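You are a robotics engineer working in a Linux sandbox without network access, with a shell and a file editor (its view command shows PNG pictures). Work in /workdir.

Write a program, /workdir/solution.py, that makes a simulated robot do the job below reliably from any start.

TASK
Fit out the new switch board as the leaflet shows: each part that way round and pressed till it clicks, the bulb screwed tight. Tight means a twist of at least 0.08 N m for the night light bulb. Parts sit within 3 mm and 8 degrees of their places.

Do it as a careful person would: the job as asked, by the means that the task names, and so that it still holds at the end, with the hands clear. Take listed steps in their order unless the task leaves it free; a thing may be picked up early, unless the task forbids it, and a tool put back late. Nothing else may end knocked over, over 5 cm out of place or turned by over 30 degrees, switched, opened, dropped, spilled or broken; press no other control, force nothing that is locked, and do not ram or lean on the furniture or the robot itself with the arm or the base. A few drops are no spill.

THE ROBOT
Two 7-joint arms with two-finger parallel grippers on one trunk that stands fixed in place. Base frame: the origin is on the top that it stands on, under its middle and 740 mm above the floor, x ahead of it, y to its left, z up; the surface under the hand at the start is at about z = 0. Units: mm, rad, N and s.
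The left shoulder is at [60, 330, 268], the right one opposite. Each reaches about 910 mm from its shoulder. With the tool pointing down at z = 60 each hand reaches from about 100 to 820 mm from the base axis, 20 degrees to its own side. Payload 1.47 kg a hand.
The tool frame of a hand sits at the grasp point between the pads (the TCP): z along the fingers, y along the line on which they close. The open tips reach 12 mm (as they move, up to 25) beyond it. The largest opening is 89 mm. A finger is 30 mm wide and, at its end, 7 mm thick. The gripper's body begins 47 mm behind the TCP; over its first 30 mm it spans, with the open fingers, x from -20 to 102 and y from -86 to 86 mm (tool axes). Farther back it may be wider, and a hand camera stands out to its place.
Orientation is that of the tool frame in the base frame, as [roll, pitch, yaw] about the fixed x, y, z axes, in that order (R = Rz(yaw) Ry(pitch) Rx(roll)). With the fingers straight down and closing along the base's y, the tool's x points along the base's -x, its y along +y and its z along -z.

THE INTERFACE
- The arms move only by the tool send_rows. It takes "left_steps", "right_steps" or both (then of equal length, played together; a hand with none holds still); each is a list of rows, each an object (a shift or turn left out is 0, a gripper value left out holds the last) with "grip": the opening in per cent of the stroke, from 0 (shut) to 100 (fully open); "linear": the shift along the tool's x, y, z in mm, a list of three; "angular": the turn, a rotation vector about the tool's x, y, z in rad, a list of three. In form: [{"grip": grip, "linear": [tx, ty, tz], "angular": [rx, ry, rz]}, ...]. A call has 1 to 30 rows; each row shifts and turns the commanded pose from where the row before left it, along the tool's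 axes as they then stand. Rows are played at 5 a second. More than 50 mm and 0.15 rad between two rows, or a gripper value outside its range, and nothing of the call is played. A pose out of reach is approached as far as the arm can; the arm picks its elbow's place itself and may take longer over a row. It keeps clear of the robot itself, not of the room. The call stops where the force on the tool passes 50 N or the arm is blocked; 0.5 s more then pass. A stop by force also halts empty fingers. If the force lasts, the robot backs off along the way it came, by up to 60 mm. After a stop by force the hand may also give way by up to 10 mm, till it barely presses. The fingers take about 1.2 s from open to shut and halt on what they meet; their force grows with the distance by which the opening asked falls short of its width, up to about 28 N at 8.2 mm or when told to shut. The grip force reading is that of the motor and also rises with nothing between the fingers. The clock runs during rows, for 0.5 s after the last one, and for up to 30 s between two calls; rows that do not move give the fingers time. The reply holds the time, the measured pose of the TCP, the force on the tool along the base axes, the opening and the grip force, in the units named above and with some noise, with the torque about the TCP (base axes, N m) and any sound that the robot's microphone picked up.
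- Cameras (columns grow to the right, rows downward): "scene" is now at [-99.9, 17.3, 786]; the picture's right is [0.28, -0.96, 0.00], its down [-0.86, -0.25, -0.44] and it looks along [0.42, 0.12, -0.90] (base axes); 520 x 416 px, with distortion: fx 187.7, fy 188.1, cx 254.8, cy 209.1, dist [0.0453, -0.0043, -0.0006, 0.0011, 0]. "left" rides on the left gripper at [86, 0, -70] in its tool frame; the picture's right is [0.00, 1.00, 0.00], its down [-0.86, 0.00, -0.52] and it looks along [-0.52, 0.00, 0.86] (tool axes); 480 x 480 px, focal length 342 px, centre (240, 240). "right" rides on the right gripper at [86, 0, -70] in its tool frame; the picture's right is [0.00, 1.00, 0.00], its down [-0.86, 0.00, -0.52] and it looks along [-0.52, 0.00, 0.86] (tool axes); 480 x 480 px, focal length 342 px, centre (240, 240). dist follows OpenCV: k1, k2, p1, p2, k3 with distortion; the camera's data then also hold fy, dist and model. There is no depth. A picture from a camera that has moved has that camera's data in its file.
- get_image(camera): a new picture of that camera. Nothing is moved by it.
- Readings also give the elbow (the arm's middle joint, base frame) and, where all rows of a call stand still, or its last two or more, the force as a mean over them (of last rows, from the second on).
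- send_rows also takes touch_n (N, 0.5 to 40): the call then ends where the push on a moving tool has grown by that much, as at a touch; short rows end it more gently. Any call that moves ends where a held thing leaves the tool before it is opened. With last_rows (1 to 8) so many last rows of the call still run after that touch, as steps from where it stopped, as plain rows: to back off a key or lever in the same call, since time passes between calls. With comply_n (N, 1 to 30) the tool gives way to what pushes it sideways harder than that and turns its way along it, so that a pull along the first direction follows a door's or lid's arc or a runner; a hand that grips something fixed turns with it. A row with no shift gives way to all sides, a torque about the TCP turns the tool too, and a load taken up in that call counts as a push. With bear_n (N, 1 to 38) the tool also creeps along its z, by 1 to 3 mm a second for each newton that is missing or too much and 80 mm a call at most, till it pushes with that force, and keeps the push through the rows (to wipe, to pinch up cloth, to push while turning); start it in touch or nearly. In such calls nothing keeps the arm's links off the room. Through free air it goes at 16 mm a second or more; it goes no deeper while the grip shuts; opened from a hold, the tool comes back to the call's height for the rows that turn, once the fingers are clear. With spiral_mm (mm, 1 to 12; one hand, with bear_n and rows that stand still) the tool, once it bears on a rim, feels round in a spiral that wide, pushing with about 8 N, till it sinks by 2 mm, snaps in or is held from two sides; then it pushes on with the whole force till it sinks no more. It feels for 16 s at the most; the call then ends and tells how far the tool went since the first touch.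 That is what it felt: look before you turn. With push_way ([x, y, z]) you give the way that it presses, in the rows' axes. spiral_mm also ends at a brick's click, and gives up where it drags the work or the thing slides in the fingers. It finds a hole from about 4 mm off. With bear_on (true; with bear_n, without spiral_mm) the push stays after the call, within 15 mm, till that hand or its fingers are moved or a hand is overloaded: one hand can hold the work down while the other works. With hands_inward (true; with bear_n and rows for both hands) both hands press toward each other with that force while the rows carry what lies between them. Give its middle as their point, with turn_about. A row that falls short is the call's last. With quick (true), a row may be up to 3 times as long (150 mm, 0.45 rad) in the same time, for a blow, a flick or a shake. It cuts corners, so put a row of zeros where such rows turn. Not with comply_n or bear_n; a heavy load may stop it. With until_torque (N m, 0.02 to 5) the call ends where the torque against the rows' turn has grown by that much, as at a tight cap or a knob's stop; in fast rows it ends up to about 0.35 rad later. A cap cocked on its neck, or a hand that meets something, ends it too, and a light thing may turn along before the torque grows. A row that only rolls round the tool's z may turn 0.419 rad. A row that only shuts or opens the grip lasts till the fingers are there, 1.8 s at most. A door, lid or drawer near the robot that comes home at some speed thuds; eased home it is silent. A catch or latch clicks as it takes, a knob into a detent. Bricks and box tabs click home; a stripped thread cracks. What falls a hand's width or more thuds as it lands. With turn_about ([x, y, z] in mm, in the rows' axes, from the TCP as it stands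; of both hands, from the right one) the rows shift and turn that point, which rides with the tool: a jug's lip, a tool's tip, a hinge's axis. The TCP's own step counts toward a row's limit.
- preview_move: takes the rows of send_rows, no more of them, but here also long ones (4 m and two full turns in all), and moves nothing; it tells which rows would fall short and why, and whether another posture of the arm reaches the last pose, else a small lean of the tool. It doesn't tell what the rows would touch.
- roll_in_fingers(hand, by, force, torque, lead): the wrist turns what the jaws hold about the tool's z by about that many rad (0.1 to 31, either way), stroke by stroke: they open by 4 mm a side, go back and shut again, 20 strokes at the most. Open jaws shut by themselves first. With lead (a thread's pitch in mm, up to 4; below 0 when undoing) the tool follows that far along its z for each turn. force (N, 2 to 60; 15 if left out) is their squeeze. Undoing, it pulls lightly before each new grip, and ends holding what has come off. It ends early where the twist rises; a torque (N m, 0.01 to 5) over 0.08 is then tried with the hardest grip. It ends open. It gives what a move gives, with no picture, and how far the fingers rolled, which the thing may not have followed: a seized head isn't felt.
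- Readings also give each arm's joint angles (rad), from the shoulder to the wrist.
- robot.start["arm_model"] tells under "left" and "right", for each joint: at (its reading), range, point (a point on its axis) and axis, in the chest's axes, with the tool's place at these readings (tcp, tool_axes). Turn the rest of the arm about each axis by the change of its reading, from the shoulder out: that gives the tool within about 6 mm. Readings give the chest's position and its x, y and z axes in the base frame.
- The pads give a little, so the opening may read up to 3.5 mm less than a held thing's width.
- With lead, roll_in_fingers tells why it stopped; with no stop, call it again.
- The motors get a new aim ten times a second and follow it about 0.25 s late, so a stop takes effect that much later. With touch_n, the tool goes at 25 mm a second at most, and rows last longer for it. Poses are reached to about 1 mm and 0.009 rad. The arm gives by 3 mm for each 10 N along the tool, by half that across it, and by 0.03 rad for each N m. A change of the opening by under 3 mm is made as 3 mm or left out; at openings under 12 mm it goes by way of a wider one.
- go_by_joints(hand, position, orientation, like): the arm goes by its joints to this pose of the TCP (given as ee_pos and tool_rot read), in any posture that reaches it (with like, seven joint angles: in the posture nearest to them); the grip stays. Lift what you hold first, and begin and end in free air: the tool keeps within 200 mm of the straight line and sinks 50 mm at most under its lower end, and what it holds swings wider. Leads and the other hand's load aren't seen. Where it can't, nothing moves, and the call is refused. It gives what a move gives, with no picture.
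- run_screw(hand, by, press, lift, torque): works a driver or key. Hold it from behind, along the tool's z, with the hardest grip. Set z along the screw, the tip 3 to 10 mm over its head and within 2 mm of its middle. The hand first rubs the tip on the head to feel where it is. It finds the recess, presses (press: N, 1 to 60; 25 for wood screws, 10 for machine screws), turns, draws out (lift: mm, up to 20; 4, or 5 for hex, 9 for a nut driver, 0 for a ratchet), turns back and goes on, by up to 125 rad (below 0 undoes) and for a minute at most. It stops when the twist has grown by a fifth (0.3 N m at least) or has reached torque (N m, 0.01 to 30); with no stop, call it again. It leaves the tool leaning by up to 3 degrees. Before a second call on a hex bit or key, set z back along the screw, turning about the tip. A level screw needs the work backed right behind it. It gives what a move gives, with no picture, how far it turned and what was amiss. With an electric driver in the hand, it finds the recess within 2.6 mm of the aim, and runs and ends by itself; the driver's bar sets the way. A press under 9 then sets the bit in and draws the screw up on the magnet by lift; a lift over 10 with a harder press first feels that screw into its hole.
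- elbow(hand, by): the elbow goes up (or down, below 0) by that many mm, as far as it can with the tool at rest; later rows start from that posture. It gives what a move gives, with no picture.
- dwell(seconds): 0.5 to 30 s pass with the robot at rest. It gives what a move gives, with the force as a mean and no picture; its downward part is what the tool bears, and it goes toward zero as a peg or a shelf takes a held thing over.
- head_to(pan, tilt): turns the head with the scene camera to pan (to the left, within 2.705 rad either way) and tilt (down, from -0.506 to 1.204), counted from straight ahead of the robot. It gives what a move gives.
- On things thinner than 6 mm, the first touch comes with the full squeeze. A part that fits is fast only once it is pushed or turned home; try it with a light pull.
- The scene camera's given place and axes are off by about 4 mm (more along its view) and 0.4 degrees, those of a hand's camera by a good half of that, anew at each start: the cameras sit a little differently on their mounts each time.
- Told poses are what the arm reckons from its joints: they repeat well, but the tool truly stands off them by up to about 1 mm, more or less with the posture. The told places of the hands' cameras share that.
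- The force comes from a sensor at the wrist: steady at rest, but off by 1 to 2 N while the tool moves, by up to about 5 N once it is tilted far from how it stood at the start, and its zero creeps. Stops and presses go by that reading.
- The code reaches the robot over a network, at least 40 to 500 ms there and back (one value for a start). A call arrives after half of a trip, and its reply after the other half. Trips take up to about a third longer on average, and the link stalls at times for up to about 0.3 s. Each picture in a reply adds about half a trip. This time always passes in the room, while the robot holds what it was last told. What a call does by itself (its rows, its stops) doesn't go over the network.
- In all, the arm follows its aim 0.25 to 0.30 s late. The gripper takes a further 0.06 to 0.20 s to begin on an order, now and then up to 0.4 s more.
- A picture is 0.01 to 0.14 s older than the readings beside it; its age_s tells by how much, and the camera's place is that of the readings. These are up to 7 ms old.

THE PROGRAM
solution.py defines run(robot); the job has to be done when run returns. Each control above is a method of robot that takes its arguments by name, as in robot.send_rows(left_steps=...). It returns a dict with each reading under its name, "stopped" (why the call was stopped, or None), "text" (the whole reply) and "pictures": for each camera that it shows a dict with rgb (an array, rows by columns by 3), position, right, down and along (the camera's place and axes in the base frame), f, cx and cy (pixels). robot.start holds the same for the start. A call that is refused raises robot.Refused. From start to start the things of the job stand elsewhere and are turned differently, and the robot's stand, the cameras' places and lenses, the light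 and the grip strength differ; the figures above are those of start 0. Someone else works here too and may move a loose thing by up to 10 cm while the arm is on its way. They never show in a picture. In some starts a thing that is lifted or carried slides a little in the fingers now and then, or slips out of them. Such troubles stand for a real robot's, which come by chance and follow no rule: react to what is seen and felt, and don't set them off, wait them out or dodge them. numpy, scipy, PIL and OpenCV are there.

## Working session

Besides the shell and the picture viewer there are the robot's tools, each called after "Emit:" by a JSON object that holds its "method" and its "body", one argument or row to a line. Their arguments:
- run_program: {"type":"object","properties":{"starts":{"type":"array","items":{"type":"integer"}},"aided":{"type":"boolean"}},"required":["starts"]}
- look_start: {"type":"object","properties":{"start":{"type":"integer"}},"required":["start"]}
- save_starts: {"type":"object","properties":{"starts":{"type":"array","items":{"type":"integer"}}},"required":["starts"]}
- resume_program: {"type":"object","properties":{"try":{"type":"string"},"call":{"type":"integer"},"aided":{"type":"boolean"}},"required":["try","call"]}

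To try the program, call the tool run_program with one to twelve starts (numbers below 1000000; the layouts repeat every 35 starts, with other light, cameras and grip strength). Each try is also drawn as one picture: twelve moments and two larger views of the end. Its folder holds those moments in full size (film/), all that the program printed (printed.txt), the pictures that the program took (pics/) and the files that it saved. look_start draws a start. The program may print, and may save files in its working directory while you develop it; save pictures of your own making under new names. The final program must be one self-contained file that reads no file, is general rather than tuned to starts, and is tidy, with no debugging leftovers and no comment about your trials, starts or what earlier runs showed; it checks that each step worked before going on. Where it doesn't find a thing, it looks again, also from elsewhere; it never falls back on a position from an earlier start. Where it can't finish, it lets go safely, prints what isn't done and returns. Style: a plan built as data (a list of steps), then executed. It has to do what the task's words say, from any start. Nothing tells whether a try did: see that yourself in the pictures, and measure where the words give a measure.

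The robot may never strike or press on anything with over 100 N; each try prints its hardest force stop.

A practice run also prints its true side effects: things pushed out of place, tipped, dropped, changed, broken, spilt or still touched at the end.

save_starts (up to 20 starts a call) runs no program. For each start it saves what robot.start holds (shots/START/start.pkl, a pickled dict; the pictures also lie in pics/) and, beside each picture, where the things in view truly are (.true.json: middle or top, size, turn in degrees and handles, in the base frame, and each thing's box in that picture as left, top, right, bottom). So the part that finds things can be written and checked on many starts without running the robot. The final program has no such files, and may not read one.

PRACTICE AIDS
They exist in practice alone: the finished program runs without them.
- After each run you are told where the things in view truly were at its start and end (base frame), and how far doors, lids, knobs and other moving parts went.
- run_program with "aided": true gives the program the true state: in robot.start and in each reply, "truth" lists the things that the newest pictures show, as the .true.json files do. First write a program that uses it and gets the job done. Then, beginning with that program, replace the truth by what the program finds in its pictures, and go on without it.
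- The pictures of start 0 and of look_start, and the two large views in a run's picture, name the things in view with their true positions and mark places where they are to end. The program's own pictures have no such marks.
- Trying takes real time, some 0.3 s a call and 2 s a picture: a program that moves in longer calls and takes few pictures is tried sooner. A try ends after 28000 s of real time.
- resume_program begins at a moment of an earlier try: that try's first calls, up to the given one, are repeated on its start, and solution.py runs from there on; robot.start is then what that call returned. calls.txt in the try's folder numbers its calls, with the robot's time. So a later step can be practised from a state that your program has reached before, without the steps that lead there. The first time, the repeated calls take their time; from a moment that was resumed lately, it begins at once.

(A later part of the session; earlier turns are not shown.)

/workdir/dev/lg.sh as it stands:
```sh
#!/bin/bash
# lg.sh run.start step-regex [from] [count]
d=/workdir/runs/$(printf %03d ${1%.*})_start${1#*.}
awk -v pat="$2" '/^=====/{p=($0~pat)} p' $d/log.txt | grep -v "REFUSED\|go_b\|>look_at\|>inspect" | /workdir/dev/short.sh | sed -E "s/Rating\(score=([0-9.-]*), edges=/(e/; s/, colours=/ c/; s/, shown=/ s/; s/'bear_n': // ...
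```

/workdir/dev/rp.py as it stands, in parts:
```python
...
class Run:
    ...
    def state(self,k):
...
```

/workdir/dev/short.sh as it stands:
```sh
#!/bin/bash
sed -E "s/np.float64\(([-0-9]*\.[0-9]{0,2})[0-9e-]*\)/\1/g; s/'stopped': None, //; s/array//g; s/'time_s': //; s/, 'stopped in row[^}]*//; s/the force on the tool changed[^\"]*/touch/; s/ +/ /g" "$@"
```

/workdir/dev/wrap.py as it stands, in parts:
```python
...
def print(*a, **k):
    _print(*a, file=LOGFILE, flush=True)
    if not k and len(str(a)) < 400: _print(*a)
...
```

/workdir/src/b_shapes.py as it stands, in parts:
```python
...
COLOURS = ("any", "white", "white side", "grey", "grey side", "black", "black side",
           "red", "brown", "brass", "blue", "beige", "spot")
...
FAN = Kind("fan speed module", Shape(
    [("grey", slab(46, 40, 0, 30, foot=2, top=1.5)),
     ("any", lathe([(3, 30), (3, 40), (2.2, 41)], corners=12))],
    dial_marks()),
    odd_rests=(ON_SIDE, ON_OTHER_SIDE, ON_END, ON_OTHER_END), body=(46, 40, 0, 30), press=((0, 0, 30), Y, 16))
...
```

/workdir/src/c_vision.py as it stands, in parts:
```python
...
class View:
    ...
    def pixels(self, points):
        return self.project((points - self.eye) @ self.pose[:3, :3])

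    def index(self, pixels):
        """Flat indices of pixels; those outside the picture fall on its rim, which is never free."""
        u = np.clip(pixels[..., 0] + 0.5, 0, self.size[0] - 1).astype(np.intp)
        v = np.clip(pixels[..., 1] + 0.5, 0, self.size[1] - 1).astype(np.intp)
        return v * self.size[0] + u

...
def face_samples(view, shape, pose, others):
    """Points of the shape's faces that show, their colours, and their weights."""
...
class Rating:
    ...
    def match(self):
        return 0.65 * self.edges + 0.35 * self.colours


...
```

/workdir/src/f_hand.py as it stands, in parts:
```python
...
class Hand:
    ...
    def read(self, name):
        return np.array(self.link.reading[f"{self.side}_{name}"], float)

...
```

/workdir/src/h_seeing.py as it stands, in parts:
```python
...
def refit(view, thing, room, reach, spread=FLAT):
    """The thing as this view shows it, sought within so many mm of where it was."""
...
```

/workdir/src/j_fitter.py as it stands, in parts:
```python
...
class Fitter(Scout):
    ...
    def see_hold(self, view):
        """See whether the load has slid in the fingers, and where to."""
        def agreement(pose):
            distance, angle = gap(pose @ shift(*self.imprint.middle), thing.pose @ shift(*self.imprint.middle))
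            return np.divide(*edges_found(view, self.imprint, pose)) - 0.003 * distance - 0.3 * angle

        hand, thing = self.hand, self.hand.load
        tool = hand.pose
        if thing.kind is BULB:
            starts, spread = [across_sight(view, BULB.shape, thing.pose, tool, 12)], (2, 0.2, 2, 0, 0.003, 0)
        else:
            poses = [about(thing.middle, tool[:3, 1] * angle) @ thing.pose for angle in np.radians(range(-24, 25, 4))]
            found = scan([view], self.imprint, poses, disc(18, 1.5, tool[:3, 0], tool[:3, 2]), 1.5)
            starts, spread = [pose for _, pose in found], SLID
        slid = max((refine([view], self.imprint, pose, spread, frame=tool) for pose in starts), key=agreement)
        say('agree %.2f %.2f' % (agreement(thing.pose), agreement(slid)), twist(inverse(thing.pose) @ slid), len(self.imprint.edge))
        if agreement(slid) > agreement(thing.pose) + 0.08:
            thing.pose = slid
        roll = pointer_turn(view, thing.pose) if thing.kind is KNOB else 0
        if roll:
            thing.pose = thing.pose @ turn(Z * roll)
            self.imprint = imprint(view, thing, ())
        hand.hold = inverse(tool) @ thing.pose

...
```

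Emit:
{"method": "run_program", "body": {
  "starts": [29,19,3,12],
  "aided": true
}}

```text
start 29: the program ran to its end; ended at 1927 s after 753 calls; force stops 1, the hardest at 50 N; side effects: none; picture: runs/021_start29/film.png
truly, at the start (base frame, mm): small circuit breaker middle [736.0, 405.0, 17.0], turned -161.0 degrees; fuse carrier middle [504.0, 136.0, 10.0], turned 101.0 degrees; fuse carrier middle [485.0, 484.0, 10.0], turned -101.0 degrees; switch module middle [428.0, 49.0, 12.0], turned 111.0 degrees; switch module middle [321.0, 335.0, 12.0], turned 163.0 degrees; socket module middle [268.0, 14.0, 15.0], turned 150.0 degrees; fan speed module middle [370.0, -15.0, 21.0], turned -52.0 degrees; face frame middle [111.0, -138.0, 8.0], turned 180.0 degrees; fan speed knob middle [152.0, 87.0, 9.0], turned 100.0 degrees; night light bulb middle [643.0, 240.0, 12.0], turned -19.0 degrees; switch board leaflet middle [525.0, -88.0, 133.0], turned -134.0 degrees; parts block middle [622.0, 325.0, 12.0], turned -135.0 degrees
truly, at the end (base frame, mm): small circuit breaker middle [462.0, 228.0, 34.0], turned -135.0 degrees; fuse carrier middle [390.0, 156.0, 41.0], turned -135.0 degrees; fuse carrier middle [423.0, 189.0, 41.0], turned 45.0 degrees; switch module middle [403.0, 283.0, 27.0], turned -135.0 degrees; switch module middle [374.0, 253.0, 28.0], turned -135.0 degrees; socket module middle [334.0, 214.0, 25.0], turned -135.0 degrees; fan speed module middle [288.0, 168.0, 31.0], turned -135.0 degrees; face frame middle [343.0, 223.0, 30.0], turned -135.0 degrees; fan speed knob middle [324.0, 433.0, 13.0], turned 80.0 degrees; night light bulb middle [643.0, 240.0, 12.0], turned -19.0 degrees; parts block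 middle [622.0, 325.0, 12.0], turned -135.0 degrees; switch board leaflet middle [526.0, -88.0, 133.0], turned -134.0 degrees
fit the circuit breaker: REHEARSED DROP at [537.1 276.8 108.7]
backing off: the circuit breaker has slipped out of the fingers
fit the left fuse carrier: REHEARSED DROP at [456.  177.6 111.4]
backing off: the fuse carrier has slipped out of the fingers
fit the right fuse carrier: REHEARSED DROP at [373.1 164.2 124.1]
backing off: the fuse carrier has slipped out of the fingers
fit the right fuse carrier: there is no room to get at the fuse carrier
fit the left switch module: REHEARSED DROP at [395.2 323.1 105. ]
backing off: the switch module has slipped out of the fingers
fit the right switch module: REHEARSED DROP at [389.  312.6 122.6]
backing off: the switch module has slipped out of the fingers
fit the socket module: REHEARSED DROP at [303.5 150.8 114.8]
backing off: the socket module has slipped out of the fingers
fit the fan speed module: REHEARSED DROP at [360.5  71.7 132. ]
backing off: the fan speed module has slipped out of the fingers
fit the fan speed module: the fingers did not close squarely on the fan speed module
fit the face frame: the left arm was stopped: stopped (left hand): the held thing left the tool; the commanded pose is now the measured one
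backing off: the face frame has slipped out of the fingers
fit the face frame: REHEARSED DROP at [346.5 207.9 110.5]
backing off: the face frame has slipped out of the fingers
fit the fan speed knob: REHEARSED DROP at [269.8 160.4 128.4]
backing off: the fan speed knob has slipped out of the fingers
fit the fan speed knob: the fan speed knob cannot be gripped so that it goes into its seat
TimeoutError()

start 19: the program ran to its end; ended at 1795 s after 684 calls; force stops 0; side effects: none; picture: runs/021_start19/film.png
truly, at the start (base frame, mm): small circuit breaker middle [532.0, 445.0, 17.0], turned -8.0 degrees; fuse carrier middle [439.0, 216.0, 10.0], turned -170.0 degrees; fuse carrier middle [632.0, 207.0, 10.0], turned 42.0 degrees; switch module middle [712.0, 227.0, 12.0], turned 15.0 degrees; switch module middle [548.0, 103.0, 12.0], turned 136.0 degrees; socket module middle [410.0, 59.0, 15.0], turned -157.0 degrees; fan speed module middle [72.0, 142.0, 21.0], turned -139.0 degrees; face frame middle [210.0, -183.0, 8.0], turned -144.0 degrees; fan speed knob middle [-4.0, -152.0, 9.0], turned 45.0 degrees; night light bulb middle [445.0, 409.0, 12.0], turned 30.0 degrees; switch board leaflet middle [548.0, -113.0, 133.0], turned -138.0 degrees; parts block middle [552.0, 255.0, 12.0], turned -135.0 degrees
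truly, at the end (base frame, mm): small circuit breaker middle [391.0, 158.0, 34.0], turned -135.0 degrees; fuse carrier middle [353.0, 119.0, 41.0], turned 45.0 degrees; fuse carrier middle [319.0, 85.0, 41.0], turned 45.0 degrees; switch module middle [332.0, 212.0, 28.0], turned -135.0 degrees; switch module middle [303.0, 182.0, 27.0], turned -135.0 degrees; socket module middle [264.0, 144.0, 26.0], turned -135.0 degrees; fan speed module middle [217.0, 97.0, 31.0], turned -135.0 degrees; face frame middle [272.0, 152.0, 30.0], turned -135.0 degrees; fan speed knob middle [508.0, 631.0, 13.0], turned 79.0 degrees; night light bulb middle [445.0, 409.0, 12.0], turned 30.0 degrees; parts block middle [552.0, 255.0, 12.0], turned -135.0 degrees; switch board leaflet middle [548.0, -113.0, 133.0], turned -138.0 degrees
fit the circuit breaker: REHEARSED DROP at [527.6 367.3 103.9]
backing off: the circuit breaker has slipped out of the fingers
fit the circuit breaker: there is no room to get at the circuit breaker
fit the left fuse carrier: REHEARSED DROP at [523.8 175.2 115.5]
backing off: the fuse carrier has slipped out of the fingers
fit the right fuse carrier: REHEARSED DROP at [365.9 260.  104.5]
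backing off: the fuse carrier has slipped out of the fingers
fit the left switch module: REHEARSED DROP at [391.4 169.7 139.5]
backing off: the switch module has slipped out of the fingers
fit the right switch module: REHEARSED DROP at [314.1 192.9 114.2]
backing off: the switch module has slipped out of the fingers
fit the socket module: REHEARSED DROP at [357.7  87.  131.6]
backing off: the socket module has slipped out of the fingers
fit the fan speed module: REHEARSED DROP at [220.2  94.  115.2]
backing off: the fan speed module has slipped out of the fingers
fit the face frame: REHEARSED DROP at [ 241.  -102.1  121.5]
backing off: the face frame has slipped out of the fingers
fit the fan speed knob: REHEARSED DROP at [179.4  -1.8  90.4]
backing off: the fan speed knob has slipped out of the fingers
fit the fan speed knob: the fan speed knob cannot be gripped so that it goes into its seat
TimeoutError()

start 3: the program ran to its end; ended at 1522 s after 660 calls; force stops 1, the hardest at 50 N; side effects: none; picture: runs/021_start3/film.png
truly, at the start (base frame, mm): small circuit breaker middle [453.0, 372.0, 17.0], turned -28.0 degrees; fuse carrier middle [683.0, 269.0, 10.0], turned 168.0 degrees; fuse carrier middle [553.0, 152.0, 10.0], turned 5.0 degrees; switch module middle [517.0, 426.0, 12.0], turned -64.0 degrees; switch module middle [249.0, 271.0, 12.0], turned 94.0 degrees; socket module middle [350.0, 371.0, 15.0], turned -173.0 degrees; fan speed module middle [167.0, 104.0, 21.0], turned 138.0 degrees; face frame middle [193.0, -105.0, 8.0], turned 47.0 degrees; fan speed knob middle [425.0, 16.0, 9.0], turned -101.0 degrees; night light bulb middle [632.0, 536.0, 12.0], turned 7.0 degrees; switch board leaflet middle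 [612.0, -25.0, 133.0], turned -134.0 degrees; parts block middle [622.0, 325.0, 12.0], turned -135.0 degrees
truly, at the end (base frame, mm): 
fit the circuit breaker: REHEARSED DROP at [456.4 312.7 106.9]
backing off: the circuit breaker has slipped out of the fingers
fit the left fuse carrier: REHEARSED DROP at [406.5 220.3 123.3]
backing off: the fuse carrier has slipped out of the fingers
fit the right fuse carrier: REHEARSED DROP at [372.8 140.9 126.2]
backing off: the fuse carrier has slipped out of the fingers
fit the left switch module: REHEARSED DROP at [371.  277.6 109.9]
backing off: the switch module has slipped out of the fingers
fit the right switch module: REHEARSED DROP at [433.3 310.2 119.9]
backing off: the switch module has slipped out of the fingers
fit the socket module: REHEARSED DROP at [339.6 233.6 110.6]
backing off: the socket module has slipped out of the fingers
fit the fan speed module: REHEARSED DROP at [279.4 161.8 116. ]
backing off: the fan speed module has slipped out of the fingers
fit the face frame: REHEARSED DROP at [238.  -36.5 105.2]
backing off: the face frame has slipped out of the fingers
fit the fan speed knob: REHEARSED DROP at [396.1  54.4 101.3]
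backing off: the fan speed knob has slipped out of the fingers
fit the fan speed knob: REHEARSED DROP at [428.1  64.  100.4]
backing off: the fan speed knob has slipped out of the fingers
fit the fan speed knob: the fan speed knob cannot be gripped so that it goes into its seat
TimeoutError()

start 12: the program ran to its end; ended at 2002 s after 782 calls; force stops 0; side effects: none; picture: runs/021_start12/film.png
truly, at the start (base frame, mm): small circuit breaker middle [315.0, 308.0, 17.0], turned -25.0 degrees; fuse carrier middle [669.0, 438.0, 10.0], turned 133.0 degrees; fuse carrier middle [456.0, 61.0, 10.0], turned 36.0 degrees; switch module middle [461.0, 455.0, 12.0], turned -162.0 degrees; switch module middle [276.0, 382.0, 12.0], turned -44.0 degrees; socket module middle [187.0, 54.0, 15.0], turned 88.0 degrees; fan speed module middle [158.0, 222.0, 21.0], turned -125.0 degrees; face frame middle [95.0, -118.0, 8.0], turned -156.0 degrees; fan speed knob middle [401.0, 6.0, 9.0], turned 38.0 degrees; night light bulb middle [587.0, 260.0, 12.0], turned -21.0 degrees; switch board leaflet middle [587.0, -57.0, 133.0], turned -141.0 degrees; parts block middle [662.0, 322.0, 12.0], turned -134.0 degrees
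truly, at the end (base frame, mm): 
fit the circuit breaker: REHEARSED DROP at [442.7 217.5 111.8]
backing off: the circuit breaker has slipped out of the fingers
fit the left fuse carrier: REHEARSED DROP at [465.2 120.7 105.6]
backing off: the fuse carrier has slipped out of the fingers
fit the right fuse carrier: REHEARSED DROP at [374.  140.7 126.2]
backing off: the fuse carrier has slipped out of the fingers
fit the left switch module: REHEARSED DROP at [327.3 354.3  93.8]
backing off: the switch module has slipped out of the fingers
fit the right switch module: REHEARSED DROP at [387.1 357.  112.1]
backing off: the switch module has slipped out of the fingers
fit the right switch module: the fingers did not close squarely on the switch module
fit the socket module: the right arm was stopped: stopped (right hand): the held thing left the tool; the commanded pose is now the measured one
backing off: the socket module has slipped out of the fingers
fit the socket module: REHEARSED DROP at [267.3 148.1 109.5]
backing off: the socket module has slipped out of the fingers
fit the fan speed module: REHEARSED DROP at [280.7 167.2 115.6]
backing off: the fan speed module has slipped out of the fingers
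fit the face frame: REHEARSED DROP at [370.7 151.6 110. ]
backing off: the face frame has slipped out of the fingers
fit the face frame: the face frame is not where it was
fit the face frame: the face frame is not where it was
fit the fan speed knob: REHEARSED DROP at [293.4 162.2 134.3]
backing off: the fan speed knob has slipped out of the fingers
fit the fan speed knob: REHEARSED DROP at [288.3 166.9 133.6]
backing off: the fan speed knob has slipped out of the fingers
fit the fan speed knob: the fan speed knob cannot be gripped so that it goes into its seat
TimeoutError()
```

```bash
cd /workdir/dev; W=170 ./lg.sh 21.29 knob 18 62 | grep -v "^ #[0-9]* t.*grip\|refit\|confirm\|agree" ; grep -n "STOP" ../runs/021_start{29,3}/log.txt | grep -v touch_n | cut -c1-220
```

```text
 #608 t1487 r 1 {'touch_n': 15} [152.3 87.2 44.4] F [0.1 0.1 0.2] w 25.2 
 #609 t1488 r 2 [151.9 86.9 92.4] F [0.3 0.4 0.3] w 25.2 
fit the fan speed knob: REHEARSED DROP at [269.8 160.4 128.4]
 >back_off
backing off: the fan speed knob has slipped out of the fingers
 >sweep [269.5 160.7 0. ]
 #617 pic150 right cpu0
 <notice 
 + fan_speed_knob@[166.4 85.1 12.8] up[1.0, 0.0, 0.0] yaw141 m0.85 z0.8
 #621 pic151 right cpu0
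 identify 146 fan_speed_knob@[165. 84.7 12.8] up[1.0, 0.0, 0.0] yaw143 m0.88 z1.9 104 fan_speed_knob@[165.7 85.4 12.8] up[1.0, 0.0, 0.0] yaw-35 m0.76 z1.9
 #624 pic152 right cpu0
 identify 280 fan_speed_knob@[164.8 84.8 12.8] up[1.0, 0.0, 0.0] yaw143 m0.89 z1.9 205 fan_speed_knob@[165.4 85.6 12.8] up[1.0, 0.0, 0.0] yaw-36 m0.74 z1.9
 <inspect fan_speed_knob@[164.8 84.8 12.8] up[1.0, 0.0, 0.0] yaw143 m0.89 z1.9 
 >set_aside fan_speed_knob@[164.8 84.8 12.8] up[1.0, 0.0, 0.0] yaw143 m0.89 z1.9
 <plan_move Move right cost1.1 w25 open39/39 lean0/0 
 <plan_move Move right cost1.1 w25 open39/39 lean0/0 
 <plan_move Move right cost1.2 w25 open39/39 lean0/0 
 <plan_move Move right cost1.4 w25 open39/39 lean0/0 
 <plan_move Move right cost1.1 w25 open39/39 lean0/0 
 <plan_move Move right cost1.1 w25 open39/39 lean0/0 
 <plan_move Move right cost1.2 w25 open39/39 lean0/0 
 <plan_move Move right cost1.4 w25 open39/39 lean0/0 
 <plan_move Move right cost5.0 w25 open39/39 lean30/30 
 <plan_move Move left cost5.1 w25 open39/39 lean15/15 
 <plan_move Move left cost5.6 w25 open39/39 lean15/15 
 <plan_move Move left cost6.2 w25 open39/39 lean15/15 
 <plan_move Move right cost5.0 w25 open39/39 lean30/30 
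 <plan_move Move left cost5.1 w25 open39/39 lean15/15 
 <plan_move Move left cost5.6 w25 open39/39 lean15/15 
 <plan_move Move left cost6.2 w25 open39/39 lean15/15 
 >pick fan_speed_knob@[164.8 84.8 12.8] up[1.0, 0.0, 0.0] yaw143 m0.89 z1.9
 #627 pic153 right cpu0
 #629 t1548 r 1 [165.2 84.6 86.1] F [0.1 0.2 0.6] w 38.9 
 #630 t1551 r 2 {'touch_n': 6.0} [164.8 84.5 33.9] F [0.2 0.2 0.5] w 38.9 
 #632 pic154 right cpu0
 took [ 0.1 -0.2 -0.3] [ 0.1 -0. -0. ]deg (e0.83 c0.98 s1.0)
 #633 t1554 r 1 {'touch_n': 15} [165.2 84.7 49.3] F [0.2 0.1 0.3] w 25.2 
 #634 t1555 r 2 [164.8 84.1 95.5] F [-0.1 0. 0.2] w 25.2 
 >put_down
 #636 pic155 right cpu0
 <see_hold [0. 0. 0.] [ 0. -0. -31.7]deg
 #637 t1560 r 5 {'touch_n': 6.0} [266.3 -57. 50.2] F [ 0.2 -0.3 0.1] w 25.2 
 #638 t1562 r 1 {'touch_n': 4} [265.9 -57.6 30.7] F [0.2 0.2 1.3] w 25.2 STOP stopped in row 1 (right hand): touch
 #640 t1564 r 3 [265.8 -56.9 93. ] F [ 0.3 -0.1 0.5] w 39.2 
 <set_aside True 
 #644 pic156 right cpu0
 identify 128 fan_speed_knob@[266.1 -70. 12.8] up[1.0, 0.0, 0.0] yaw90 m0.80 z1.9 94 fan_speed_knob@[267.2 -70.1 12.8] up[1.0, 0.0, 0.0] yaw-87 m0.71 z1.9
 #647 pic157 right cpu0
 identify 242 fan_speed_knob@[266.4 -69.7 12.8] up[1.0, 0.0, 0.0] yaw89 m0.81 z1.9 196 fan_speed_knob@[267.1 -69.8 12.8] up[1.0, 0.0, 0.0] yaw-89 m0.73 z1.9
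 <inspect fan_speed_knob@[266.4 -69.7 12.8] up[1.0, 0.0, 0.0] yaw89 m0.81 z1.9 
 >set_aside fan_speed_knob@[266.4 -69.7 12.8] up[1.0, 0.0, 0.0] yaw89 m0.81 z1.9
../runs/021_start29/log.txt:370:   #182 t414 l send 21 {'bear_n': 3} [400.2 179.   94.6] F [0.2 0.4 0.7] w 0.0  STOP stopped in row 12 (left hand): the force on the tool passed its limit  
../runs/021_start29/log.txt:1056: #541 t1280 l go_b   [293.6  10.1 109.7] F [-0.3  0.5  0.8] w 25.2  STOP stopped (left hand): the held thing left the tool; the commanded pose  
```

```bash
cd /workdir/dev; python3 sm.py 21 | grep -v "knob\|find the\|leaflet" | sed -E 's/!!REHEARSED DROP at[^!]*!! !![^!]*!!/DROP/g; s/\[[lr] [0-9.]* [0-9/]*\] ?//g; s/\(m[^)]*\) ?//g' | cut -c1-200; grep -n "limit" ../runs/021_start3/log.txt | cut -c1-200;  W=150 ./lg.sh 21.29 "right fuse" 20 200 | grep -v "^ #[0-9]* t.*grip\|refit\|confirm\|agree\|identify\|plan_move" | head -50
```

```text
# 021_start12
   circuit breaker 94s p11  DROP >sweep snap@30
  eft fuse carrier 72s p8 R1 DROP snap@24
  ght fuse carrier 337s p32  >sweep DROP >sweep >sweep >set_aside >shove >sweep >set_aside snap@24
  ft switch module 67s p8 R1 DROP snap@24
  ht switch module 167s p20  >sweep DROP >sweep >set_aside !!the fingers did not close squarely on the switch module!! >set_aside touch snap@24
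  he socket module 111s p13  STOP#358(stopped (right hand): the held thing left the tool) !!the held thing left the tool; the commanded pose is now the measured o!! !!the socket module has slipped out
  fan speed module 420s p33  >sweep >sweep >sweep DROP >sweep snap@24
  t the face frame 208s p24  DROP >sweep !!the face frame is not where it was!! >sweep >set_aside !!the face frame is not where it was!! >sweep >set_aside touch SLID7.1/0 snap@24
# 021_start19
   circuit breaker 306s p21  DROP >set_aside >shove !!there is no room to get at the circuit breaker!! >sweep snap@24
  eft fuse carrier 117s p12 R1 DROP >set_aside SLID2.4/3 touch snap@24
  ght fuse carrier 149s p17  >set_aside DROP >sweep >set_aside SLID3.0/6 snap@16
  ft switch module 120s p13  >set_aside DROP snap@30
  ht switch module 129s p15  >sweep DROP >sweep >set_aside touch snap@24
  he socket module 78s p9 R1 DROP >sweep snap@24
  fan speed module 303s p16  DROP >sweep >set_aside >shove snap@30
  t the face frame 69s p9  thud@None DROP >sweep snap@24
# 021_start29
   circuit breaker 85s p10  DROP >sweep snap@30
  eft fuse carrier 66s p8  DROP snap@24
  ght fuse carrier 422s p41 R1 >sweep >set_aside touch DROP >sweep >sweep >set_aside >shove !!there is no room to get at the fuse carrier!! >set_aside >shove STOP#182(stopped in row 12 (left hand): th
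  ft switch module 175s p17  >set_aside >set_aside touch DROP snap@30
  ht switch module 83s p10  DROP >sweep snap@30
  he socket module 84s p10  DROP >sweep SLID3.6/0 snap@30
  fan speed module 291s p22 R2 DROP >sweep >set_aside !!the fingers did not close squarely on the fan speed module!! >set_aside SLID6.4/0 snap@24
  t the face frame 205s p18  STOP#541(stopped (left hand): the held thing left the tool;) !!the held thing left the tool; the commanded pose is now the measured o!! !!the face frame has slipped out of
# 021_start3
   circuit breaker 85s p10  DROP >sweep snap@24
  eft fuse carrier 106s p12  >set_aside DROP snap@24
  ght fuse carrier 126s p16  >sweep >set_aside DROP >sweep snap@24
  ft switch module 75s p8 R1 DROP snap@24
  ht switch module 248s p24 R1 >sweep >set_aside >set_aside DROP >sweep snap@24
  he socket module 114s p13  DROP >sweep >set_aside touch snap@24
  fan speed module 128s p11  DROP >sweep snap@30
  t the face frame 99s p11  DROP >sweep snap@30
1066:     #547 t1162 r send 1 {'touch_n': 4} [264.  -66.5  29.7] F [0.2 0.1 0.2] w 25.5  STOP stopped in row 1 (right hand): the force on the tool passed its limit  
 >pick fuse_carrier@[550. 90.1 16.1] up[0.83, 0.0, -0.56] yaw48 m0.80 z1.8
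 #126 pic37 left cpu0
 #128 t261 l 1 [540.8 98.4 86.5] F [-0.2 0.2 0.1] w 61.9 
 #129 t263 l 2 {'touch_n': 6.0} [540.9 98.6 34.5] F [-0.3 0.7 0. ] w 61.9 
 #131 pic38 left cpu0
 took [0.1 0.2 0.1] [-0.1 0. 0. ]deg (e0.55 c0.14 s1.0)
 #132 t267 l 1 {'touch_n': 15} [540.6 98.5 49.5] F [-0.3 0.2 -0.5] w 48.1 
 #133 t268 l 2 [540. 98.6 96.4] F [ 0.1 0.5 -0.3] w 48.1 
 >put_down
 #135 pic39 left cpu0
 <see_hold [ 0. 0. -0.] [-0. -0. 0.]deg
 #136 t275 l 2 {'touch_n': 6.0} [492.2 441.7 52.2] F [-0.5 0.2 -0.3] w 48.1 
 #137 t277 l 1 {'touch_n': 4} [491.7 442. 34.2] F [-0.2 0. 0.6] w 48.1 STOP stopped in row 1 (left hand): touch
 #139 t279 l 3 [491.6 441.2 95.8] F [0.4 0.3 0. ] w 61.9 
 <set_aside True 
 #142 pic40 left cpu0
 <inspect fuse_carrier@[490.1 444.7 10. ] up[1.0, 0.0, 0.0] yaw30 m0.89 z1.8 
 >pick fuse_carrier@[490.1 444.7 10. ] up[1.0, 0.0, 0.0] yaw30 m0.89 z1.8
 #144 pic41 left cpu0
 #146 t292 l 1 [478.5 465.1 84.5] F [ 0. 0.5 -0.2] w 61.9 
 #147 t295 l 2 {'touch_n': 6.0} [478.9 465. 32.4] F [-0.5 0.7 -0.4] w 61.9 
 #149 pic42 left cpu0
 took [-0.2 0.2 -0. ] [-0.1 0.1 0.2]deg (e0.79 c0.39 s1.0)
 #150 t298 l 1 {'touch_n': 15} [478.2 464.3 47.4] F [-0.1 0.6 -0.7] w 48.1 
 #151 t300 l 2 [477.9 464.9 94.2] F [-0.3 0.3 -0.7] w 48.1 
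fit the right fuse carrier: REHEARSED DROP at [373.1 164.2 124.1]
 >back_off
backing off: the fuse carrier has slipped out of the fingers
 >sweep [380.6 182.3 0. ]
 #159 pic43 left cpu0
 <notice 
 + face_frame@[ 111.7 -138.2 7.5] up[0.0, 0.0, 1.0] yaw-90 m0.87 z0.5
 #161 pic44 left cpu0
 <notice 
 + fuse_carrier@[434. 199.7 53. ] up[0.0, 0.0, 1.0] yaw108 m0.49 z0.6
 #163 pic45 left cpu0
 #165 pic46 left cpu0
 <notice 
 + fuse_carrier@[318.8 196.4 26.1] up[0.83, 0.0, -0.56] yaw135 m0.39 z1.4
 #167 pic47 left cpu0
 >sweep [318.8 196.4 0. ]
 #169 pic48 left cpu0
 <notice 
 + fuse_carrier@[400.3 178.7 45.9] up[0.0, 1.0, 0.0] yaw134 m0.83 z0.7
 #171 pic49 left cpu0
 #173 pic50 left cpu0
 <inspect fuse_carrier@[400.6 178.3 45.9] up[0.0, 1.0, 0.0] yaw135 m0.84 z1.8 
 >set_aside fuse_carrier@[400.6 178.3 45.9] up[0.0, 1.0, 0.0] yaw135 m0.84 z1.8
 <set_aside False 
 >shove fuse_carrier@[400.6 178.3 45.9] up[0.0, 1.0, 0.0] yaw135 m0.84 z1.8
```

```bash
cd /workdir/dev; sed -n '364,374p' ../runs/021_start29/log.txt | cut -c1-170; sed -n '1054,1068p' ../runs/021_start3/log.txt | cut -c1-170; grep -n "pic\|identify\|shove\|room" ../runs/021_start19/log.txt | sed -n '22,52p' | cut -c1-150; python3 rp.py 21.29:43,45,49,50 -o
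```

```text
 <set_aside False 
 >shove fuse_carrier@[400.7 178.1  45.9] up[0.0, 1.0, 0.0] yaw135 m0.82 z1.8
   #178 t403 l send 1 {'grip': 0} [409.4 177.5 144.1] F [0.  0.4 0.1] w 0.0   cpu25
   #179 t406 l go_b   [408.4 171.1 156.6] F [-0.1  0.6  0.2] w 0.0   
   #180 t409 l send 2 {'touch_n': 6.0} [408.4 171.6  97.6] F [0.1 0.1 0.1] w 0.0   
   #181 t411 l send 6 {'bear_n': 2} [408.4 171.6  94.5] F [-0.7  0.5  2.5] w 0.0   
   #182 t414 l send 21 {'bear_n': 3} [400.2 179.   94.6] F [0.2 0.4 0.7] w 0.0  STOP stopped in row 12 (left hand): the force on the tool passed its limit  
   #183 t416 l send 3  [399.9 179.4 157.5] F [-0.1  0.6  0.4] w 0.0   
 >inspect fuse_carrier@[392.8 185.7  45.9] up[0.0, 1.0, 0.0] yaw135 m0.82 z1.8
   >look_at [392.8 185.7  45.9]
     #184 t416 l go_b   [387.3 191.6 144. ] F [-0.2  0.5  0.1] w 0.0   
     #539 t1150 r send 2 {'touch_n': 6.0} [471.3  93.2  29.6] F [ 0.5 -0.2 -0.1] w 39.2   
     #540 t1151 r send 1 {'grip': 0} [471.3  93.3  30.1] F [0.6 0.  0.3] w 25.5   
     #541 pic127 right cpu0
     took [-0.1  0.3 -0.4] [ 0.1 -0.  -0.2]deg Rating(score=np.float64(92.03589593381669), edges=np.float64(0.5766671090903772), colours=np.float64(0.9855451251967468), s
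     #542 t1153 r send 1 {'touch_n': 15} [470.9  93.7  45.1] F [ 0.1 -0.1 -0.3] w 25.5   
     #543 t1154 r send 2  [471.   93.3  91.9] F [ 0.4 -0.2 -0.4] w 25.5   
   >put_down
     #544 t1157 r go_b   [264.6 -66.7  91.4] F [ 0.4  0.  -0.2] w 25.5   
     #545 pic128 right cpu0
       agree 0.56 0.68 [-0.9  0.   0.4] [0.  0.2 0. ]deg 210
     <see_hold  [-0.9  0.   0.4] [ 0.   0.2 -0. ]deg
     #546 t1160 r send 2 {'touch_n': 6.0} [264.2 -66.1  49.6] F [ 0.4 -0.1 -0.3] w 25.5   
     #547 t1162 r send 1 {'touch_n': 4} [264.  -66.5  29.7] F [0.2 0.1 0.2] w 25.5  STOP stopped in row 1 (right hand): the force on the tool passed its limit  
     #548 t1163 r send 1 {'grip': 44} [264.  -66.6  29.6] F [ 0.3 -0.2  0. ] w 38.5   
     #549 t1165 r send 3  [264. -67.  92.] F [ 0.  -0.3 -0.3] w 38.5   
105:     #47 pic18 left cpu0
106:   identify 220 circuit_breaker@[ 45.9 -31.8  27.2] up[0.71, 0.0, 0.71] yaw27 m0.47 z0.6 203 circuit_breaker@[ 47.  -37.3  23.8] up[-0.38, 0.0, -0
109:     #49 pic19 left cpu0
111:   identify 291 circuit_breaker@[ 46.1 -32.2  27.2] up[0.71, 0.0, 0.71] yaw27 m0.46 z0.6 275 circuit_breaker@[ 47.2 -33.4  23.8] up[0.38, 0.0, -0.
115: >shove circuit_breaker@[ 46.1 -32.2  27.2] up[0.71, 0.0, 0.71] yaw27 m0.46 z0.6
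116:fit the circuit breaker: there is no room to get at the circuit breaker
121:     #51 pic20 left cpu0
123:   identify 81 circuit_breaker@[ 44.9 -33.4  27.2] up[0.71, 0.0, 0.71] yaw27 m0.46 z0.5 79 circuit_breaker@[ 54.8 -22.7  27. ] up[0.0, 0.28, -0.96
127:     #54 pic21 left cpu0
128:   identify 57 fan_speed_knob@[ 47.4 -37.   12.8] up[1.0, 0.0, 0.0] yaw-149 m0.47 z1.1 52 fan_speed_knob@[ 57.  -31.2   8.5] up[-0.0, 0.0, -1.0] y
132:     #57 pic22 left cpu0
133:   identify 102 fan_speed_knob@[ 48.9 -40.   15.1] up[0.0, -0.92, 0.38] yaw104 m0.52 z1.2 99 fan_speed_knob@[ 46.1 -37.5  12.1] up[0.0, -0.38, -0.
137:     #60 pic23 left cpu0
139:   identify 122 fan_speed_knob@[ 58.1 -30.9   5.4] up[-0.06, 0.02, -1.0] yaw-137 m0.48 z1.2 114 fan_speed_knob@[ 48.5 -40.2  15.1] up[0.0, -0.92, 
144:     #62 pic24 left cpu0
147:     #64 pic25 left cpu0
151:     #67 pic26 left cpu0
154:     #69 pic27 left cpu0
160:     #71 pic28 left cpu0
161:   identify 509 circuit_breaker@[545.6 421.6  17. ] up[1.0, 0.0, 0.0] yaw-129 m0.83 z1.9 383 circuit_breaker@[538.5 427.3  17. ] up[1.0, 0.0, 0.0]
164:     #73 pic29 left cpu0
165:   identify 949 circuit_breaker@[545.9 421.4  17. ] up[1.0, 0.0, 0.0] yaw-129 m0.82 z1.9 742 circuit_breaker@[538.8 427.   17. ] up[-1.0, 0.0, 0.0
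168: >pick circuit_breaker@[545.9 421.4  17. ] up[1.0, 0.0, 0.0] yaw-129 m0.82 z1.9
170:     #75 pic30 left cpu0
177:   #80 pic31 left cpu0
182: #84 pic32 left cpu0
188: #86 pic33 left cpu0
212:     #100 pic34 left cpu0
213:   identify 348 fuse_carrier@[632.2 206.7  10. ] up[1.0, 0.0, 0.0] yaw-48 m0.83 z1.9 162 fuse_carrier@[632.2 206.7  16.1] up[0.83, 0.0, -0.56] yaw
216: >pick fuse_carrier@[632.2 206.7  10. ] up[1.0, 0.0, 0.0] yaw-48 m0.83 z1.9
218:     #102 pic35 left cpu0
```

View /workdir/v/a.png

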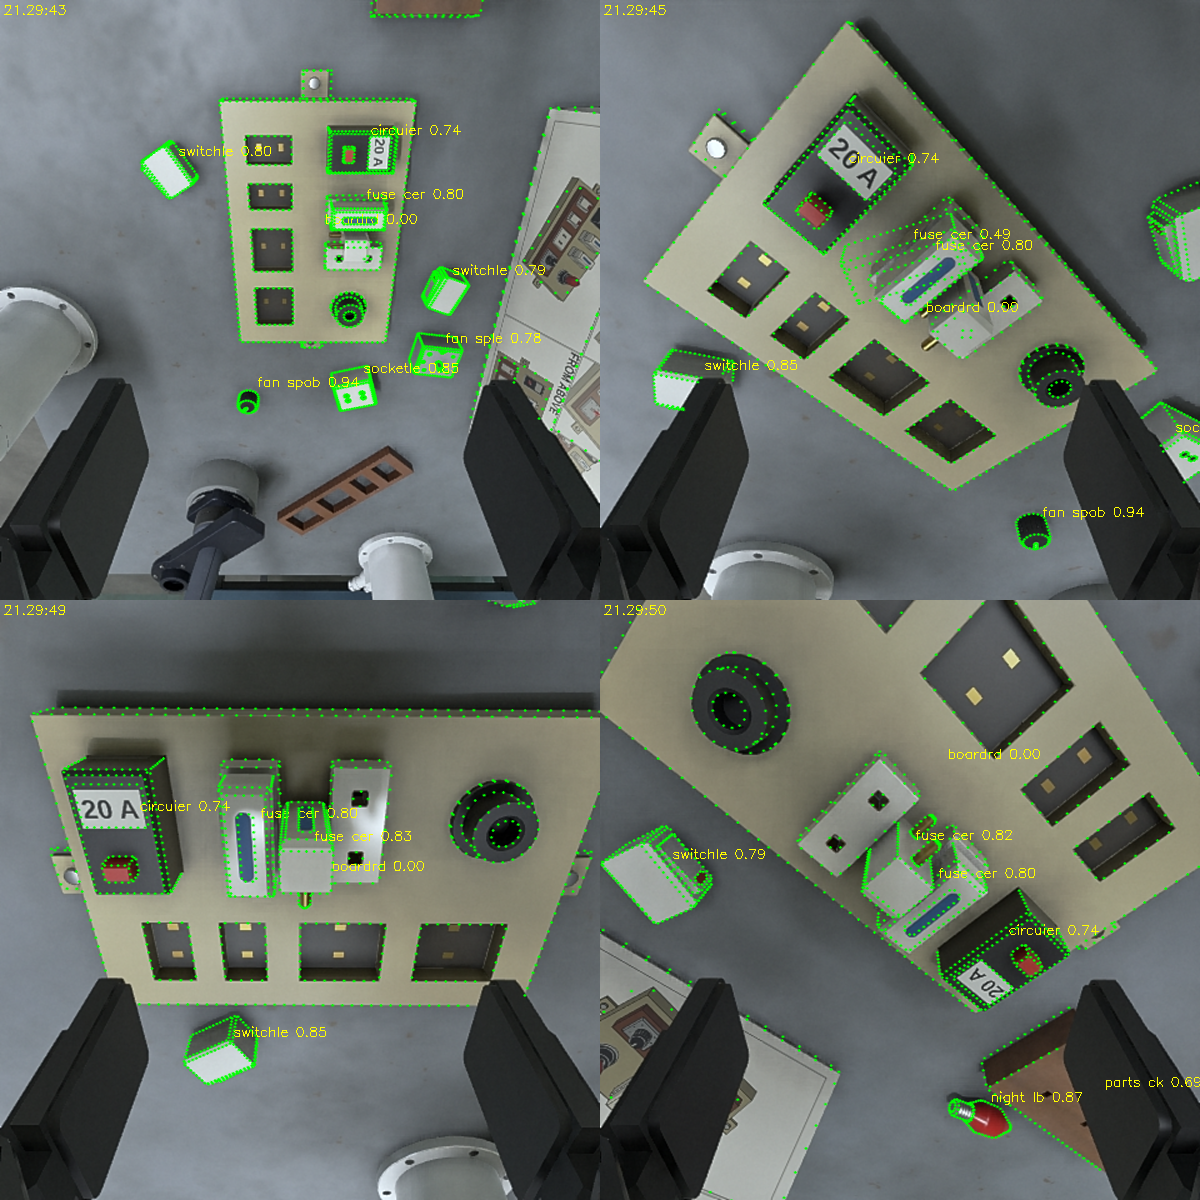

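```bash
cd /workdir/dev; W=150 ./lg.sh 21.12 "fan speed module" 1 200 | grep -v "^ #[0-9]* t\|refit\|confirm\|agree\|plan_move" | head -62; grep -n "fan_speed_mod" ../runs/021_start12/log.txt | head -8 | cut -c1-150
```

```text
===== fit the fan speed module
 #415 pic103 right cpu0
 identify 156 fan_speed_module@[158.3 221.1 20.5] up[0.0, 0.0, 1.0] yaw-35 m0.44 z1.3 118 fan_speed_module@[158.3 221.2 20.5] up[0.0, 0.0, 1.0] yaw145
 #419 pic104 right cpu0
 identify 241 fan_speed_module@[158.1 220.9 20.5] up[0.0, 0.0, 1.0] yaw-35 m0.40 z1.3 178 fan_speed_module@[158.1 221. 20.5] up[0.0, 0.0, 1.0] yaw145 
 #424 pic105 right cpu0
 identify 395 fan_speed_module@[158.1 221.1 20.5] up[0.0, 0.0, 1.0] yaw-35 m0.42 z1.3 290 fan_speed_module@[158.1 221.1 20.5] up[0.0, 0.0, 1.0] yaw145
 #426 pic106 right cpu0
 identify 549 fan_speed_module@[158.1 221.2 20.5] up[0.0, 0.0, 1.0] yaw-35 m0.43 z1.3 418 fan_speed_module@[158.1 221.2 20.5] up[0.0, 0.0, 1.0] yaw145
 >sweep [373.1 192.5 19.6]
 #429 pic107 right cpu0
 #432 pic108 right cpu0
 #435 pic109 right cpu0
 #438 pic110 right cpu0
 #441 pic111 left cpu0
 #445 pic112 right cpu0
 #449 pic113 right cpu0
 #454 pic114 right cpu0
 #457 pic115 left cpu0
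 #459 pic116 left cpu0
 #462 pic117 left cpu0
 identify 1314 face_frame@[ 96.3 -117.7 7.5] up[0.0, 0.0, 1.0] yaw-65 m0.83 z1.3 558 face_frame@[ 97.8 -117.1 7.5] up[0.0, 0.0, 1.0] yaw115 m0.50 z1.3
 <inspect face_frame@[ 96.3 -117.7 7.5] up[0.0, 0.0, 1.0] yaw-65 m0.83 z1.3 
 >sweep [373.1 192.5 19.6]
 #464 pic118 left cpu0
 #466 pic119 left cpu0
 #468 pic120 left cpu0
 #471 pic121 left cpu0
 <notice 
 + fan_speed_module@[332.7 259. 45. ] up[-1.0, 0.0, 0.0] yaw45 m0.50 z0.6
 #473 pic122 left cpu0
 >sweep [332.7 259. 0. ]
 #475 pic123 left cpu0
 <notice 
 + fan_speed_module@[157.6 221.8 20.5] up[0.0, 0.0, 1.0] yaw-35 m0.75 z0.8
 #477 pic124 left cpu0
 identify 296 fan_speed_module@[158.1 221.8 20.5] up[0.0, 0.0, 1.0] yaw-35 m0.71 z1.8 234 fan_speed_module@[158. 221.9 20.5] up[0.0, 0.0, 1.0] yaw145 
 <inspect fan_speed_module@[158.1 221.8 20.5] up[0.0, 0.0, 1.0] yaw-35 m0.71 z1.8 
 >pick fan_speed_module@[158.1 221.8 20.5] up[0.0, 0.0, 1.0] yaw-35 m0.71 z1.8
 #479 pic125 left cpu0
 #484 pic126 left cpu0
 took [-0.1 -0.3 1.1] [0. 0. 0.2]deg (e0.64 c0.29 s0.46)
fit the fan speed module: REHEARSED DROP at [280.7 167.2 115.6]
 >back_off
backing off: the fan speed module has slipped out of the fingers
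 >sweep [274.2 172.6 0. ]
 #492 pic127 left cpu0
 <notice 
 + fan_speed_module@[265.9 185.9 30.5] up[0.0, 0.0, 1.0] yaw-48 m0.74 z0.7
 #494 pic128 left cpu0
 identify 207 fan_speed_module@[262.7 180.7 42.5] up[0.0, 0.0, 1.0] yaw-46 m0.50 z1.9 13 fan_speed_module@[256.9 193.3 23. ] up[-1.0, 0.0, 0.0] yaw-13
 #496 pic129 left cpu0
 identify 247 fan_speed_module@[263. 180.7 42.5] up[0.0, 0.0, 1.0] yaw-46 m0.39 z1.9 158 fan_speed_module@[263. 180.7 42.5] up[0.0, 0.0, 1.0] yaw134 m
 #498 pic130 left cpu0
 identify 522 fan_speed_module@[263. 180.8 42.5] up[0.0, 0.0, 1.0] yaw-46 m0.48 z1.9 392 fan_speed_module@[263. 180.8 42.5] up[0.0, 0.0, 1.0] yaw134 m
 #500 pic131 left cpu0
 identify 777 fan_speed_module@[262.9 180.7 41.8] up[-0.0, 0.0, 1.0] yaw-46 m0.54 z1.9 615 fan_speed_module@[262.9 180.7 41.7] up[0.0, -0.0, 1.0] yaw1
 <inspect fan_speed_module@[262.9 180.7 41.8] up[-0.0, 0.0, 1.0] yaw-46 m0.54 z1.9 
 >pick fan_speed_module@[262.9 180.7 41.8] up[-0.0, 0.0, 1.0] yaw-46 m0.54 z1.9
 #503 pic132 right cpu0
 #508 pic133 right cpu0
 took [0.6 0.1 0.4] [-0.2 0.1 -0.2]deg (e0.70 c-0.37 s1.0)
35:       + fan_speed_module@[158.3 221.1  20.5] up[0.0, 0.0, 1.0] yaw-36 m0.69 z0.7
786: >inspect fan_speed_module@[158.2 221.   20.5] up[0.0, 0.0, 1.0] yaw-35 m0.52 z1.4
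792:   identify 156 fan_speed_module@[158.3 221.1  20.5] up[0.0, 0.0, 1.0] yaw-35 m0.44 z1.3 118 fan_speed_module@[158.3 221.2  20.5] up[0.0, 0.0, 1.0
798:   identify 241 fan_speed_module@[158.1 220.9  20.5] up[0.0, 0.0, 1.0] yaw-35 m0.40 z1.3 178 fan_speed_module@[158.1 221.   20.5] up[0.0, 0.0, 1.0
805:   identify 395 fan_speed_module@[158.1 221.1  20.5] up[0.0, 0.0, 1.0] yaw-35 m0.42 z1.3 290 fan_speed_module@[158.1 221.1  20.5] up[0.0, 0.0, 1.0
809:   identify 549 fan_speed_module@[158.1 221.2  20.5] up[0.0, 0.0, 1.0] yaw-35 m0.43 z1.3 418 fan_speed_module@[158.1 221.2  20.5] up[0.0, 0.0, 1.0
876:       + fan_speed_module@[332.7 259.   45. ] up[-1.0, 0.0, 0.0] yaw45 m0.50 z0.6
877: >inspect fan_speed_module@[332.7 259.   45. ] up[-1.0, 0.0, 0.0] yaw45 m0.50 z0.6
```

```bash
cd /workdir/dev; cat > t39.py <<'E'
from rp import *
import re,collections
D=collections.defaultdict(list)
for p in glob.glob('/workdir/runs/0[12]*/log.txt'):
    L=open(p).read().split('\n')
    for a,b,c in zip(L,L[1:],L[2:]):
        m=re.match(r'\s*refit (.*) e(\S+) c(\S+) s(\S+)',b)
        if m and '<confirm' in c and float(m[4])>.3: D[m[1]].append((float(m[2]),float(m[3]),p.split('/')[-2][1:].replace('_start','.')+':'+a.split()[1][3:]))
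for k,v in D.items():
    print(k,len(v),'e',np.percentile([x[0] for x in v],[0,10,50]),'c',np.percentile([x[1] for x in v],[0,10,50]),[x[2] for x in sorted(v,key=lambda x:x[1])[:4]])
r=Run('21.12')
for k in (103,104,124,129):
    f,v=r.state(k); th=[t for t in f.room.things if t.kind is FAN][0]; pose,rt=refit(v,th,f.room,6)
    P,c,w=face_samples(v,FAN.shape,pose,()); i=v.index(v.pixels(P[c==COLOURS.index('grey')]))
    print(k,'%.2f %.2f'%(rt.edges,rt.colours),[np.median(m.ravel()[i]).round(2) for m in (v.redness,v.yellowness,v.shade)])
E
python3 t39.py;  python3 rp.py 21.12:103,104,124,129
```

```text
fuse carrier 142 e [0.65 0.74 0.81] c [0.5  0.68 0.83] ['17.28:23', '17.13:21', '21.3:29', '19.21:27']
circuit breaker 58 e [0.65 0.71 0.78] c [0.4  0.55 0.8 ] ['17.10:14', '16.10:14', '21.29:17', '17.13:10']
switch module 128 e [0.71 0.76 0.82] c [0.13 0.48 0.66] ['19.29:48', '19.22:34', '21.3:77', '19.22:28']
socket module 54 e [0.66 0.76 0.87] c [0.27 0.58 0.77] ['16.28:38', '17.28:42', '21.3:90', '18.26:43']
fan speed module 51 e [0.72 0.77 0.85] c [-0.7   0.26  0.59] ['21.29:114', '16.9:50', '17.28:47', '16.28:43']
face frame 62 e [0.53 0.69 0.76] c [-0.07  0.36  0.79] ['18.6:58', '19.20:61', '16.28:50', '18.17:66']
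fan speed knob 68 e [0.64 0.78 0.89] c [0.37 0.78 0.95] ['18.26:58', '19.19:71', '21.19:126', '14.1:57']
night light bulb 54 e [0.7  0.76 0.83] c [0.84 0.93 0.98] ['17.28:64', '16.33:16', '16.9:67', '14.5:78']
103 0.74 -0.11 [np.float32(-0.0), np.float32(0.02), np.float32(0.04)]
104 0.70 -0.19 [np.float32(-0.0), np.float32(0.02), np.float32(0.01)]
124 0.62 0.89 [np.float32(0.0), np.float32(0.0), np.float32(0.24)]
129 0.73 -0.43 [np.float32(-0.0), np.float32(0.02), np.float32(-0.06)]
```

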